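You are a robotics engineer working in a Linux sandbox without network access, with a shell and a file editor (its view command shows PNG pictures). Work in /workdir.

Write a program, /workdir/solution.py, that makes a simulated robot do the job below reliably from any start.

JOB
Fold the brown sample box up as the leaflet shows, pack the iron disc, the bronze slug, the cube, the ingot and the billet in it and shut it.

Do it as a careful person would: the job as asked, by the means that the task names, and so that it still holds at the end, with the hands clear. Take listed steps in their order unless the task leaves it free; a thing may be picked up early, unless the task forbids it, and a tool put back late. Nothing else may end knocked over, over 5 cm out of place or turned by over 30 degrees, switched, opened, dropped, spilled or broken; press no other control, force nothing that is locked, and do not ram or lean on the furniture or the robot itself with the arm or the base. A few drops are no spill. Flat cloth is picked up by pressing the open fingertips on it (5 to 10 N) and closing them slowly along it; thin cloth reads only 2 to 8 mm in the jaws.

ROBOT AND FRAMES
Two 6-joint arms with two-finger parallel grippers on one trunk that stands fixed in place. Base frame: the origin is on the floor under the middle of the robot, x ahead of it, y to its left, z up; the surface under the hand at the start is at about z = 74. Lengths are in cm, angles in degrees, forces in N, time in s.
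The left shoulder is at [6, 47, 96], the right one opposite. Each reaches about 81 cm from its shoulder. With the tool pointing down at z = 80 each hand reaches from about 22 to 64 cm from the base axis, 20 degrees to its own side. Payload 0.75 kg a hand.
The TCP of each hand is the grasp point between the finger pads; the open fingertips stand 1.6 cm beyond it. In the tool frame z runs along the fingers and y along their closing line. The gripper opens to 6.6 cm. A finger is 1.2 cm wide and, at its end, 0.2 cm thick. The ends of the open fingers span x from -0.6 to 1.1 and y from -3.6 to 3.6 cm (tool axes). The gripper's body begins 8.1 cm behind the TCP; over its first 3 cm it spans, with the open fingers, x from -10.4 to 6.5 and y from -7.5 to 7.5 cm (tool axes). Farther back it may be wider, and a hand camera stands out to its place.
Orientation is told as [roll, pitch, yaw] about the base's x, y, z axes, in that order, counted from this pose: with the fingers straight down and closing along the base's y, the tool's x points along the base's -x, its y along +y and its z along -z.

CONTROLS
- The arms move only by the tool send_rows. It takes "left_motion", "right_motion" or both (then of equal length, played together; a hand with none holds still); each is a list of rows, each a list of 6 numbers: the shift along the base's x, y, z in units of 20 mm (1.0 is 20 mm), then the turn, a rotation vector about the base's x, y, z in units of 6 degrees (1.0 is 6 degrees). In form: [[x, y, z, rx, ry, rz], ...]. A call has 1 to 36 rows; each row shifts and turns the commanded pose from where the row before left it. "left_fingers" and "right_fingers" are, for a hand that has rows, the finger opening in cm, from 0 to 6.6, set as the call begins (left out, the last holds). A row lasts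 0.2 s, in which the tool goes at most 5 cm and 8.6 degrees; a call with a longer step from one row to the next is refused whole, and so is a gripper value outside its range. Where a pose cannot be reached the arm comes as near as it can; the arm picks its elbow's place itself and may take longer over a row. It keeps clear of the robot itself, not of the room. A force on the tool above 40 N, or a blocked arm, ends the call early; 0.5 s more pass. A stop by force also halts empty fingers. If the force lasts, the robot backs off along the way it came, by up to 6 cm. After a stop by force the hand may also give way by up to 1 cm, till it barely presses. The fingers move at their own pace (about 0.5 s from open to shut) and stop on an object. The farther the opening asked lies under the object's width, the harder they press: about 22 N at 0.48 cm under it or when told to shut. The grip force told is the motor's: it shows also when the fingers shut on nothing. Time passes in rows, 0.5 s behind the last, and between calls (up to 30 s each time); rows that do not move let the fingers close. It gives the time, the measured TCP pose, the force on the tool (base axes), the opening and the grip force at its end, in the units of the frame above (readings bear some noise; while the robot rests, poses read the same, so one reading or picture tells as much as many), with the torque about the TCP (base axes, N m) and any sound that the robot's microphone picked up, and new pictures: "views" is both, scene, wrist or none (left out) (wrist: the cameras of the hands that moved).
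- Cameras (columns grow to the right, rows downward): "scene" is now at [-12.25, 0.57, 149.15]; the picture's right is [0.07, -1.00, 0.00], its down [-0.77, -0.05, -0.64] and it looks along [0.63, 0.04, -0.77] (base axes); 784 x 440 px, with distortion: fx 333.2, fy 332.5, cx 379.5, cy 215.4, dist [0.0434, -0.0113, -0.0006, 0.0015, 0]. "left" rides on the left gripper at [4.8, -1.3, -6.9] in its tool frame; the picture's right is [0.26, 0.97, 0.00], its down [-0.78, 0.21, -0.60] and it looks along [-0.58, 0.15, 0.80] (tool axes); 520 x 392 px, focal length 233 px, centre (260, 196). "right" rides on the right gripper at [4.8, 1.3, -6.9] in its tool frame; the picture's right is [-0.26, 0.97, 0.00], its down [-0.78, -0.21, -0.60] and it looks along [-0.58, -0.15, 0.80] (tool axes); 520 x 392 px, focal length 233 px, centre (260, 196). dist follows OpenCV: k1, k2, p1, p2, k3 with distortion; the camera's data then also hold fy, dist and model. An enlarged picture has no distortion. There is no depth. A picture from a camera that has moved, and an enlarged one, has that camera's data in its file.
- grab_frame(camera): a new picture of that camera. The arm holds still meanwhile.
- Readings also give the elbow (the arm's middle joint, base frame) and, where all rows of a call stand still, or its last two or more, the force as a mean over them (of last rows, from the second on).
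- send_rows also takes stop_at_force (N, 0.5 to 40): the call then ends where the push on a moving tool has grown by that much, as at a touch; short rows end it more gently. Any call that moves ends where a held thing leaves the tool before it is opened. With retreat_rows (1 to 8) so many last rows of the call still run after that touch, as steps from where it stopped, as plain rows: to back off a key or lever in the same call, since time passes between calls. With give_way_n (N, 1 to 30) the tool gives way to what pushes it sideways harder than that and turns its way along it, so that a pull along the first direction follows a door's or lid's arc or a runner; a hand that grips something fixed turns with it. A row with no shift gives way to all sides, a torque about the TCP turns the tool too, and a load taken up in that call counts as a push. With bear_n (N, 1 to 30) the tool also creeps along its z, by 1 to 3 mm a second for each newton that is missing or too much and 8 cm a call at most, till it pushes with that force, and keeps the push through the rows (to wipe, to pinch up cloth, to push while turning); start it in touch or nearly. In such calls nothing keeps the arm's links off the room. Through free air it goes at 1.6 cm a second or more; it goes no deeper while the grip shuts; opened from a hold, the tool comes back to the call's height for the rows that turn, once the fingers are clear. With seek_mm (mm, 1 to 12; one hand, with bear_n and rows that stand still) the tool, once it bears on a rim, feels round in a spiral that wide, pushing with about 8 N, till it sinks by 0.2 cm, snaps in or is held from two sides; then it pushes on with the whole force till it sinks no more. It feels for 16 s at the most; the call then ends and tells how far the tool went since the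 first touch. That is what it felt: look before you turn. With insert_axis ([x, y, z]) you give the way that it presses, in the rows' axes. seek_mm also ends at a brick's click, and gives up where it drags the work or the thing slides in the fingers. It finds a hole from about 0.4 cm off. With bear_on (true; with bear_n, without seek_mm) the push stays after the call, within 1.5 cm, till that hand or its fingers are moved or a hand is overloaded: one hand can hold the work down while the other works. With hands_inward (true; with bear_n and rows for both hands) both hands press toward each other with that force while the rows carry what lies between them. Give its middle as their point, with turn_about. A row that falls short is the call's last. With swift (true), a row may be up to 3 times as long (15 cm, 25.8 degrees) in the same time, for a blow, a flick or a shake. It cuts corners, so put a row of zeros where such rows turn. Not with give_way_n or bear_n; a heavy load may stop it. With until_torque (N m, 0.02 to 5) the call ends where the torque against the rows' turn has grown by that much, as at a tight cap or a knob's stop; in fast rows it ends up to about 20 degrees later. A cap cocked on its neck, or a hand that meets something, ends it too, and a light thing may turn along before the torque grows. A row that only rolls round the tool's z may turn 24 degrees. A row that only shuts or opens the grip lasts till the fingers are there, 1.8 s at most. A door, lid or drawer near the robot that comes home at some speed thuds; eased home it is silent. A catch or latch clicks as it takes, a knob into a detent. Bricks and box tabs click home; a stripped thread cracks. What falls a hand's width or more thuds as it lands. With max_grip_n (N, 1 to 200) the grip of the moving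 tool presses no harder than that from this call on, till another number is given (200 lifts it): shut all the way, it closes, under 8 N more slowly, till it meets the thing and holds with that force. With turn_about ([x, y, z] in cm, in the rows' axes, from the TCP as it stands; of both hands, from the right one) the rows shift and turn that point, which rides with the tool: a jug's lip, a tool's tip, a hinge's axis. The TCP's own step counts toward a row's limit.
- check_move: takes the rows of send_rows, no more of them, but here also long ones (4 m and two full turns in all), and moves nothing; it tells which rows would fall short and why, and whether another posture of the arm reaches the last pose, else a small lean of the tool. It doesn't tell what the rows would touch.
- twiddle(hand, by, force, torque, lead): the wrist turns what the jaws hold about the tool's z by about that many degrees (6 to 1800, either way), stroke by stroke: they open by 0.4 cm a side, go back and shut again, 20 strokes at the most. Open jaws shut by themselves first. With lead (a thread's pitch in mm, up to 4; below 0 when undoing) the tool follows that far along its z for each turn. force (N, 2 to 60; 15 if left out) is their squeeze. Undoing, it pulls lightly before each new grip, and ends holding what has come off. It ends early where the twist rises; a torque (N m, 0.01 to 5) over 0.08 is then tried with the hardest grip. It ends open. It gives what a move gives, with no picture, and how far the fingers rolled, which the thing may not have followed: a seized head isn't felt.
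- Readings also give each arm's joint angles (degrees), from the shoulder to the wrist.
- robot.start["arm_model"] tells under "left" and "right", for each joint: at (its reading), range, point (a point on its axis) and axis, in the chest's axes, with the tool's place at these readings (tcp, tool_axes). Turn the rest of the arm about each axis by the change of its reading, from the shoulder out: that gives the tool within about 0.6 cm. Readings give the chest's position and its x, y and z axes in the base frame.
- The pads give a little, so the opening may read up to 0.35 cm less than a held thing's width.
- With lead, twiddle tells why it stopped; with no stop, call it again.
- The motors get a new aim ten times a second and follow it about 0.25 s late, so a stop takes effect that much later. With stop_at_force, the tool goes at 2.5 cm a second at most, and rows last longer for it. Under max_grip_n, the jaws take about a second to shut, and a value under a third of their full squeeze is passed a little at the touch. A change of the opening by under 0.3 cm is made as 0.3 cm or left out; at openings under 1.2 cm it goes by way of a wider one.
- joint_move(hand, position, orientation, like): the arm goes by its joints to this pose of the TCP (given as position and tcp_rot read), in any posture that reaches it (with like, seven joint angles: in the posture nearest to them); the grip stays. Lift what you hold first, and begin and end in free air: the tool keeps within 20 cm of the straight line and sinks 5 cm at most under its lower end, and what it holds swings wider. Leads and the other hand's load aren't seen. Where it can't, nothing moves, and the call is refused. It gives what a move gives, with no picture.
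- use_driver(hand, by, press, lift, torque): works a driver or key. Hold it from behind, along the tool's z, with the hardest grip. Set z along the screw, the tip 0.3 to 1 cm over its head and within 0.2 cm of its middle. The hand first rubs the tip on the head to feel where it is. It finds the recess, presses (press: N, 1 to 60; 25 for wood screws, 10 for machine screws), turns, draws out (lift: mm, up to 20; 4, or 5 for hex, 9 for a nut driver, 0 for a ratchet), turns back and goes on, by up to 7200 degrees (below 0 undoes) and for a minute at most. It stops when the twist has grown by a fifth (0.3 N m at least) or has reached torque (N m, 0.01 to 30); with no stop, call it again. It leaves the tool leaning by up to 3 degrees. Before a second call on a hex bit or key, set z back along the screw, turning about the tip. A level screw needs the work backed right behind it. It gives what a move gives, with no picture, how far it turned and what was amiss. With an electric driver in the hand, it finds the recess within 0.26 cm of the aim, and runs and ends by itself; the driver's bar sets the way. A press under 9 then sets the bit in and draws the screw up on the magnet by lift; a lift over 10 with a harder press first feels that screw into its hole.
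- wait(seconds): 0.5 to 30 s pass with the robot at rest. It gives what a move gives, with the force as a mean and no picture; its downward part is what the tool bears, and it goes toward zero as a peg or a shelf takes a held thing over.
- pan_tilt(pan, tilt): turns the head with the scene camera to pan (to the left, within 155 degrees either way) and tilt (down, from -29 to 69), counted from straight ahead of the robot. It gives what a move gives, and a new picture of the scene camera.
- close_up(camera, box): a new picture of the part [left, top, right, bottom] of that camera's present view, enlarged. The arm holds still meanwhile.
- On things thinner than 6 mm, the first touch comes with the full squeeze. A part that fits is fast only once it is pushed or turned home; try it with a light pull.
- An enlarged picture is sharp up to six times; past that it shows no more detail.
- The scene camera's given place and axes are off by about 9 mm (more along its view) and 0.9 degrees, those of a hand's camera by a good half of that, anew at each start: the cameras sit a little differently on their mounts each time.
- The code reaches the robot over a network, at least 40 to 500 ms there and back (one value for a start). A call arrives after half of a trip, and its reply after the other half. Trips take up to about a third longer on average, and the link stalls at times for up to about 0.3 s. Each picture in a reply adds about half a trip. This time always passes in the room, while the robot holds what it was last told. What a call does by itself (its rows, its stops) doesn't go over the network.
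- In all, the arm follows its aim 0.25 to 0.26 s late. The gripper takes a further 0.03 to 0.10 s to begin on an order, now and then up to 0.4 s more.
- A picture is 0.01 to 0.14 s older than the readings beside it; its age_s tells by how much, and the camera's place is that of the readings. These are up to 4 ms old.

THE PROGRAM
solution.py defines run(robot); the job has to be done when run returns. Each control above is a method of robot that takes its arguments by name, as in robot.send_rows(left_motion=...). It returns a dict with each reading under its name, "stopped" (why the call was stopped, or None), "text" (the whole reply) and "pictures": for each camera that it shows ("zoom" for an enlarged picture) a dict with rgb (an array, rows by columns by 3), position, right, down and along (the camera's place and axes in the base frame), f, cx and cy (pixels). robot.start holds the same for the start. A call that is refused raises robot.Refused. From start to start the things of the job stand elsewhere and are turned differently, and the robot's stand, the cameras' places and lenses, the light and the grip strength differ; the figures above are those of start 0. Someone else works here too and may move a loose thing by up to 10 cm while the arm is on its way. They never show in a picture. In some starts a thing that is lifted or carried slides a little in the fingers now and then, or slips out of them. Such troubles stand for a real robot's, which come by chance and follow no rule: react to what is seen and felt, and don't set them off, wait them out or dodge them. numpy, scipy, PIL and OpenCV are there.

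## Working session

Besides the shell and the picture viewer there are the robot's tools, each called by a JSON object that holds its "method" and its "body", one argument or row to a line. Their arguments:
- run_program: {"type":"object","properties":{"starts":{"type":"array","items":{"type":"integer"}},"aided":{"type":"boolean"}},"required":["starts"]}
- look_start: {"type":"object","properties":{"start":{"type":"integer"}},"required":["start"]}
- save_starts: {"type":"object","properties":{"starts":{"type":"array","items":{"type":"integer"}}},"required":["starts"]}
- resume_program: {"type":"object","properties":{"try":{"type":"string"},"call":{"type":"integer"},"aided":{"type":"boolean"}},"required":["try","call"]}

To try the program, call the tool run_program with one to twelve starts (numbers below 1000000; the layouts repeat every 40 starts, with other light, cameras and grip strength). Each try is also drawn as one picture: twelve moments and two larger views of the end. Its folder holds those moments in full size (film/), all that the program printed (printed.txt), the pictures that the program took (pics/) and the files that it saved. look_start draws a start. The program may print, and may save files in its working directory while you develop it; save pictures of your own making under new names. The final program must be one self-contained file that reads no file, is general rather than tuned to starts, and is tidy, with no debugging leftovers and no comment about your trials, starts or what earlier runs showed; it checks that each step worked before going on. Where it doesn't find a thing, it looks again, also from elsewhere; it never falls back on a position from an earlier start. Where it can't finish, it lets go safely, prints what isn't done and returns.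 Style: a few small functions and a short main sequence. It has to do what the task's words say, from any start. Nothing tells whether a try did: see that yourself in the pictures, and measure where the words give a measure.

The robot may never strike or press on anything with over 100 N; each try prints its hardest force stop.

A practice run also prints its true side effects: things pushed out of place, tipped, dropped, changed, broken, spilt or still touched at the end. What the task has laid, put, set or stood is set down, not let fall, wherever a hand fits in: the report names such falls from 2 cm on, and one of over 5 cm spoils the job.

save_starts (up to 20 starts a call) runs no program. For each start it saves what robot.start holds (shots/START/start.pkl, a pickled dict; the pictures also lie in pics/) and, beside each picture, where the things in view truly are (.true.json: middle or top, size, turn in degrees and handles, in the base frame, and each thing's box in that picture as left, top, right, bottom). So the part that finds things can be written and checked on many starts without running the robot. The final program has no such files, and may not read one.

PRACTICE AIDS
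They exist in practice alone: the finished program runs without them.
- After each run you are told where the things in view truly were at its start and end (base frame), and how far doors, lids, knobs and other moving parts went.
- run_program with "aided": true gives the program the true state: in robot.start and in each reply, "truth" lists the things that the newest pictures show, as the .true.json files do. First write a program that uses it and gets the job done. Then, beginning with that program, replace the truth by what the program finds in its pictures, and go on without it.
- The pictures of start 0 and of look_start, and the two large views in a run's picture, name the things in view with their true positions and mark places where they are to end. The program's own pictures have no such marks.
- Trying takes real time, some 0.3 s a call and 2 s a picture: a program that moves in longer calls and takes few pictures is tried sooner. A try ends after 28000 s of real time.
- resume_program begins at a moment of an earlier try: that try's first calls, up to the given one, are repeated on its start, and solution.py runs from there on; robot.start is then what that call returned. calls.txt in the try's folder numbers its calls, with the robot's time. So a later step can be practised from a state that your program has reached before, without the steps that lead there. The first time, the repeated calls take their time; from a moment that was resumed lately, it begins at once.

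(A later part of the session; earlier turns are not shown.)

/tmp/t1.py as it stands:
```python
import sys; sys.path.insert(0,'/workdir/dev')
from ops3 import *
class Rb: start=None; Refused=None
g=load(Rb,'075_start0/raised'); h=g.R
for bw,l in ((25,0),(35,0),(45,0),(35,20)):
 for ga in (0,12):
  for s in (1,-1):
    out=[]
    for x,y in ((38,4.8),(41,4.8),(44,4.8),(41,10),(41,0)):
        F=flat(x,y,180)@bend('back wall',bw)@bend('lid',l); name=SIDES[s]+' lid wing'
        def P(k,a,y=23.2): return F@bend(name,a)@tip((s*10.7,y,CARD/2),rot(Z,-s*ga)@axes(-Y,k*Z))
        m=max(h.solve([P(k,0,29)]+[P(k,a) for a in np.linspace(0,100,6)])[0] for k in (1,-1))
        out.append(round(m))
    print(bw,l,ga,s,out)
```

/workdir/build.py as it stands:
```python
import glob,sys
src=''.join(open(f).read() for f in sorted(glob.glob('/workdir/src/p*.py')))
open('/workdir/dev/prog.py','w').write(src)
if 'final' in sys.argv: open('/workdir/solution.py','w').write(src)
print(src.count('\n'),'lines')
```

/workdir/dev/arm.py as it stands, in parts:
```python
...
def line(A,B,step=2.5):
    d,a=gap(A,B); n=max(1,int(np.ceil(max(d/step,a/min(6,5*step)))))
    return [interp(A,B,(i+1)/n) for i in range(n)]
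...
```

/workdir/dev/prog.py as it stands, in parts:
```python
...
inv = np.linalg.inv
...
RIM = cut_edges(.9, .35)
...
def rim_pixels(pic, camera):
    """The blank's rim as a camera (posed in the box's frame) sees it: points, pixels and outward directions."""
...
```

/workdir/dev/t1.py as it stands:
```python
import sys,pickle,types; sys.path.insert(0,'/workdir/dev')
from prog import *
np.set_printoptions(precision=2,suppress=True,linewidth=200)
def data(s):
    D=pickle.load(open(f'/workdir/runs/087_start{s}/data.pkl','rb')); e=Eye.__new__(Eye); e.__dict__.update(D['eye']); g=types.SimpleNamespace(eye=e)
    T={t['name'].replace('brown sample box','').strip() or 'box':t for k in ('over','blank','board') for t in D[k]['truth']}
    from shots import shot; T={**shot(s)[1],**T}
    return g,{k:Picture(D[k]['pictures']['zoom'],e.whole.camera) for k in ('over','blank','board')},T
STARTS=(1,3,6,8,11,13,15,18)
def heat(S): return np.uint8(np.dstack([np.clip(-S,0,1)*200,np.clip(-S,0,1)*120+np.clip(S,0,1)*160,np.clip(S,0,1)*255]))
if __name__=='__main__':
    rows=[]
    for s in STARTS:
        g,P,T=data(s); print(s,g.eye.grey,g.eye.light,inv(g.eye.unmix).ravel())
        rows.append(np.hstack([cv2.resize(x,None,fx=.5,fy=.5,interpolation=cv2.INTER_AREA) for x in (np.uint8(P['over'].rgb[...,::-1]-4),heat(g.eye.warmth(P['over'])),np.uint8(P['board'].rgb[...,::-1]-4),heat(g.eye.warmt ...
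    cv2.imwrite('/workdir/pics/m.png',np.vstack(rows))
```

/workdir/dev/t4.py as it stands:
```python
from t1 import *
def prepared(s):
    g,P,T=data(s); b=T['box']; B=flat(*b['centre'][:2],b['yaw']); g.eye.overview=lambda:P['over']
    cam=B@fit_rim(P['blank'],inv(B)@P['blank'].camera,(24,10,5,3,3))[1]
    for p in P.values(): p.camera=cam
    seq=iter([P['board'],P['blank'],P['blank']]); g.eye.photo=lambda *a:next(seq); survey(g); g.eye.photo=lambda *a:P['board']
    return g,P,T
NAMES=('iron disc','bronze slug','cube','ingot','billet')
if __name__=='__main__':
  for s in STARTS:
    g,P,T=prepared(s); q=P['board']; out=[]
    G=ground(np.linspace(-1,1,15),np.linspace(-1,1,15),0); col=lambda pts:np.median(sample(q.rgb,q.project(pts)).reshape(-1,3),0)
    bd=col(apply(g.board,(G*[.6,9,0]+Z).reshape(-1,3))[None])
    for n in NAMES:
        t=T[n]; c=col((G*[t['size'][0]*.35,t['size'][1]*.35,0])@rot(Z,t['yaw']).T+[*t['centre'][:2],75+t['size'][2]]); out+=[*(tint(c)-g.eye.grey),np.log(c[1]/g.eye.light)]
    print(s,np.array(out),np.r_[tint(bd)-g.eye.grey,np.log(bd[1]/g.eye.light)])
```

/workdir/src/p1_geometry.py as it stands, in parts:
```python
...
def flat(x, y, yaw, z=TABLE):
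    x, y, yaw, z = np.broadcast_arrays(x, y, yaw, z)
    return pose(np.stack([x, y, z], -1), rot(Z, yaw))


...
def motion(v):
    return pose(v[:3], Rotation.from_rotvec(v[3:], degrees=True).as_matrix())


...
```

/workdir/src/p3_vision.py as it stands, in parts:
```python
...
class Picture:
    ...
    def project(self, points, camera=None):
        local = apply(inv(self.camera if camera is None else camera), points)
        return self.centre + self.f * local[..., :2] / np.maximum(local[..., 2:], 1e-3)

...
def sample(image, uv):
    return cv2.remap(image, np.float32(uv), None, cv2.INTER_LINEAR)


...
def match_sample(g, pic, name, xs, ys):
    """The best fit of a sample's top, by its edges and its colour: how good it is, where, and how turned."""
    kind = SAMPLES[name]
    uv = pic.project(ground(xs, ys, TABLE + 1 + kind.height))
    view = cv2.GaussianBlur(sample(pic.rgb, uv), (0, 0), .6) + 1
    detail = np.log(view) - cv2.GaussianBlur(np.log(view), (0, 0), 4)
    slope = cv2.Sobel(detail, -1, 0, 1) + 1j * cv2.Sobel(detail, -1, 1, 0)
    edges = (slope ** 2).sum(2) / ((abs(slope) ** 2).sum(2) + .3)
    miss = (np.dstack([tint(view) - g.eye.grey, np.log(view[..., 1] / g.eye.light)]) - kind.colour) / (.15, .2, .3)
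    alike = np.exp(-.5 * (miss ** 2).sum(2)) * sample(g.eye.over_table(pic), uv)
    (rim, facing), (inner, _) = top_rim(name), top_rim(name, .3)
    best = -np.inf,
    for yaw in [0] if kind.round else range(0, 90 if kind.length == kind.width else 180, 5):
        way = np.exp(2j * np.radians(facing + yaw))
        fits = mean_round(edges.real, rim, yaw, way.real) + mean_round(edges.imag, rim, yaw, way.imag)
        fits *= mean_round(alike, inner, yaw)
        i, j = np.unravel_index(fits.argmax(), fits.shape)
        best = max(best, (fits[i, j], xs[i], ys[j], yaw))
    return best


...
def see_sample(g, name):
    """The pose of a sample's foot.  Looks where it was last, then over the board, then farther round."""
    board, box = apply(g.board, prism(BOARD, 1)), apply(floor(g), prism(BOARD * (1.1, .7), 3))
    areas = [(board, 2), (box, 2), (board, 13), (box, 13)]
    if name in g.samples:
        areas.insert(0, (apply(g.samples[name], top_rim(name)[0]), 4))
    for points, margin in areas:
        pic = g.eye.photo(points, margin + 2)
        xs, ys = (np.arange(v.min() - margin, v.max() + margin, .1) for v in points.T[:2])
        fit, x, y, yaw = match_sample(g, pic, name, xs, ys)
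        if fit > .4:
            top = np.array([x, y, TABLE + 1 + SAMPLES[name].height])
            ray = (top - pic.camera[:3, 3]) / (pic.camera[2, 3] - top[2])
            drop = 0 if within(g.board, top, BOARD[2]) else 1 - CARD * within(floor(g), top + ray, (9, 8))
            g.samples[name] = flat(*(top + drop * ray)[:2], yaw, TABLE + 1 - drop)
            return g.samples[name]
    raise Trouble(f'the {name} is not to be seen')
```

```bash
cd /workdir && sed -i 's|- kind.colour) / (.15, .2, .3)|- kind.colour)\n    miss /= (.14, .18, .3) + np.abs(kind.colour) * (.2, .1, .1)|; s|if fit > .4:|if fit > .45:|' src/p3_vision.py && python3 build.py && cd dev && cat > t7.py <<'E'
from t4 import *
for s in STARTS:
    g,P,T=prepared(s); pic=P['blank']; b=T['box']; B=flat(*b['centre'][:2],b['yaw']); camera=inv(B)@pic.camera
    points,uv,out=rim_pixels(pic,camera); offsets=np.arange(-3,3.1,.5); red=sample(pic.rgb[...,0],uv[:,None]+offsets[:,None]*out[:,None]); drop=np.maximum(red[:,:-2]-red[:,2:],0)
    peak=np.maximum(drop-.6*drop.max(1,keepdims=True),0); off=peak@offsets[1:-1]/(peak.sum(1)+1e-9); ok=drop.max(1)>6; edge=uv+out*off[:,None]
    idx=[np.argmin(np.linalg.norm(RIM[0][:,:2]-p[:2],axis=1)) for p in points]; N=RIM[1][idx]
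    f0=pic.f
    def err(v,k):
        pic.f=f0*(1+v[7]*k/100); return np.r_[((pic.project(points+v[6]*N,camera@motion(v[:6]))-edge)*out).sum(1)[ok],.01*v]
    r=[least_squares(err,np.zeros(8),args=(k,),loss='cauchy',f_scale=.5) for k in (0,1)]; pic.f=f0
    print(s,r[0].x[:7],'%.1f'%r[0].cost,'|',r[1].x[6:],'%.1f'%r[1].cost,'by normal',np.array([np.median(off[ok&(N@d>.9)]) for d in (X,-X,Y,-Y)]))
    if s==15:
        im=cv2.resize(np.uint8(pic.rgb[...,::-1]),None,fx=2,fy=2)
        for p,o,d in zip(uv[ok],out[ok],off[ok]): cv2.line(im,tuple(np.int32(p*2+.5).tolist()),tuple(np.int32(p*2+.5+o*d*30).tolist()),(0,0,255))
        cv2.imwrite('/workdir/pics/m.png',im)
E
python3 t7.py
```

```text
776 lines
1 [-0.02  0.08 -0.09  0.05 -0.01 -0.01  0.02] 5.3 | [0.03 1.06] 4.8 by normal [ 0.06 -0.03  0.02  0.02]
3 [ 0.16  0.01 -0.32  0.03 -0.13  0.05  0.05] 4.1 | [0.05 0.56] 4.0 by normal [-0.05 -0.02  0.03  0.02]
6 [-0.14  0.09 -0.11  0.05  0.06 -0.04  0.03] 4.3 | [ 0.04 -0.66] 4.1 by normal [-0.04 -0.04  0.1   0.05]
8 [ 0.02  0.05 -0.11  0.04 -0.03  0.01  0.02] 8.0 | [0.04 1.57] 6.7 by normal [-0.05 -0.04  0.05  0.04]
11 [ 0.05  0.11 -0.25  0.08 -0.07  0.01  0.04] 6.2 | [0.05 0.59] 5.9 by normal [-0.03 -0.05  0.04  0.01]
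13 [-0.1   0.1  -0.08  0.07  0.03 -0.02  0.03] 3.7 | [0.03 0.15] 3.7 by normal [-0.02 -0.04  0.08  0.02]
15 [-0.04  0.13 -0.14  0.07 -0.   -0.02  0.03] 5.9 | [ 0.03 -0.29] 5.8 by normal [-0.04 -0.04  0.07  0.03]
18 [-0.05  0.09 -0.1   0.06  0.01 -0.02  0.03] 4.6 | [0.03 0.55] 4.5 by normal [-0.01 -0.02  0.07  0.04]
```

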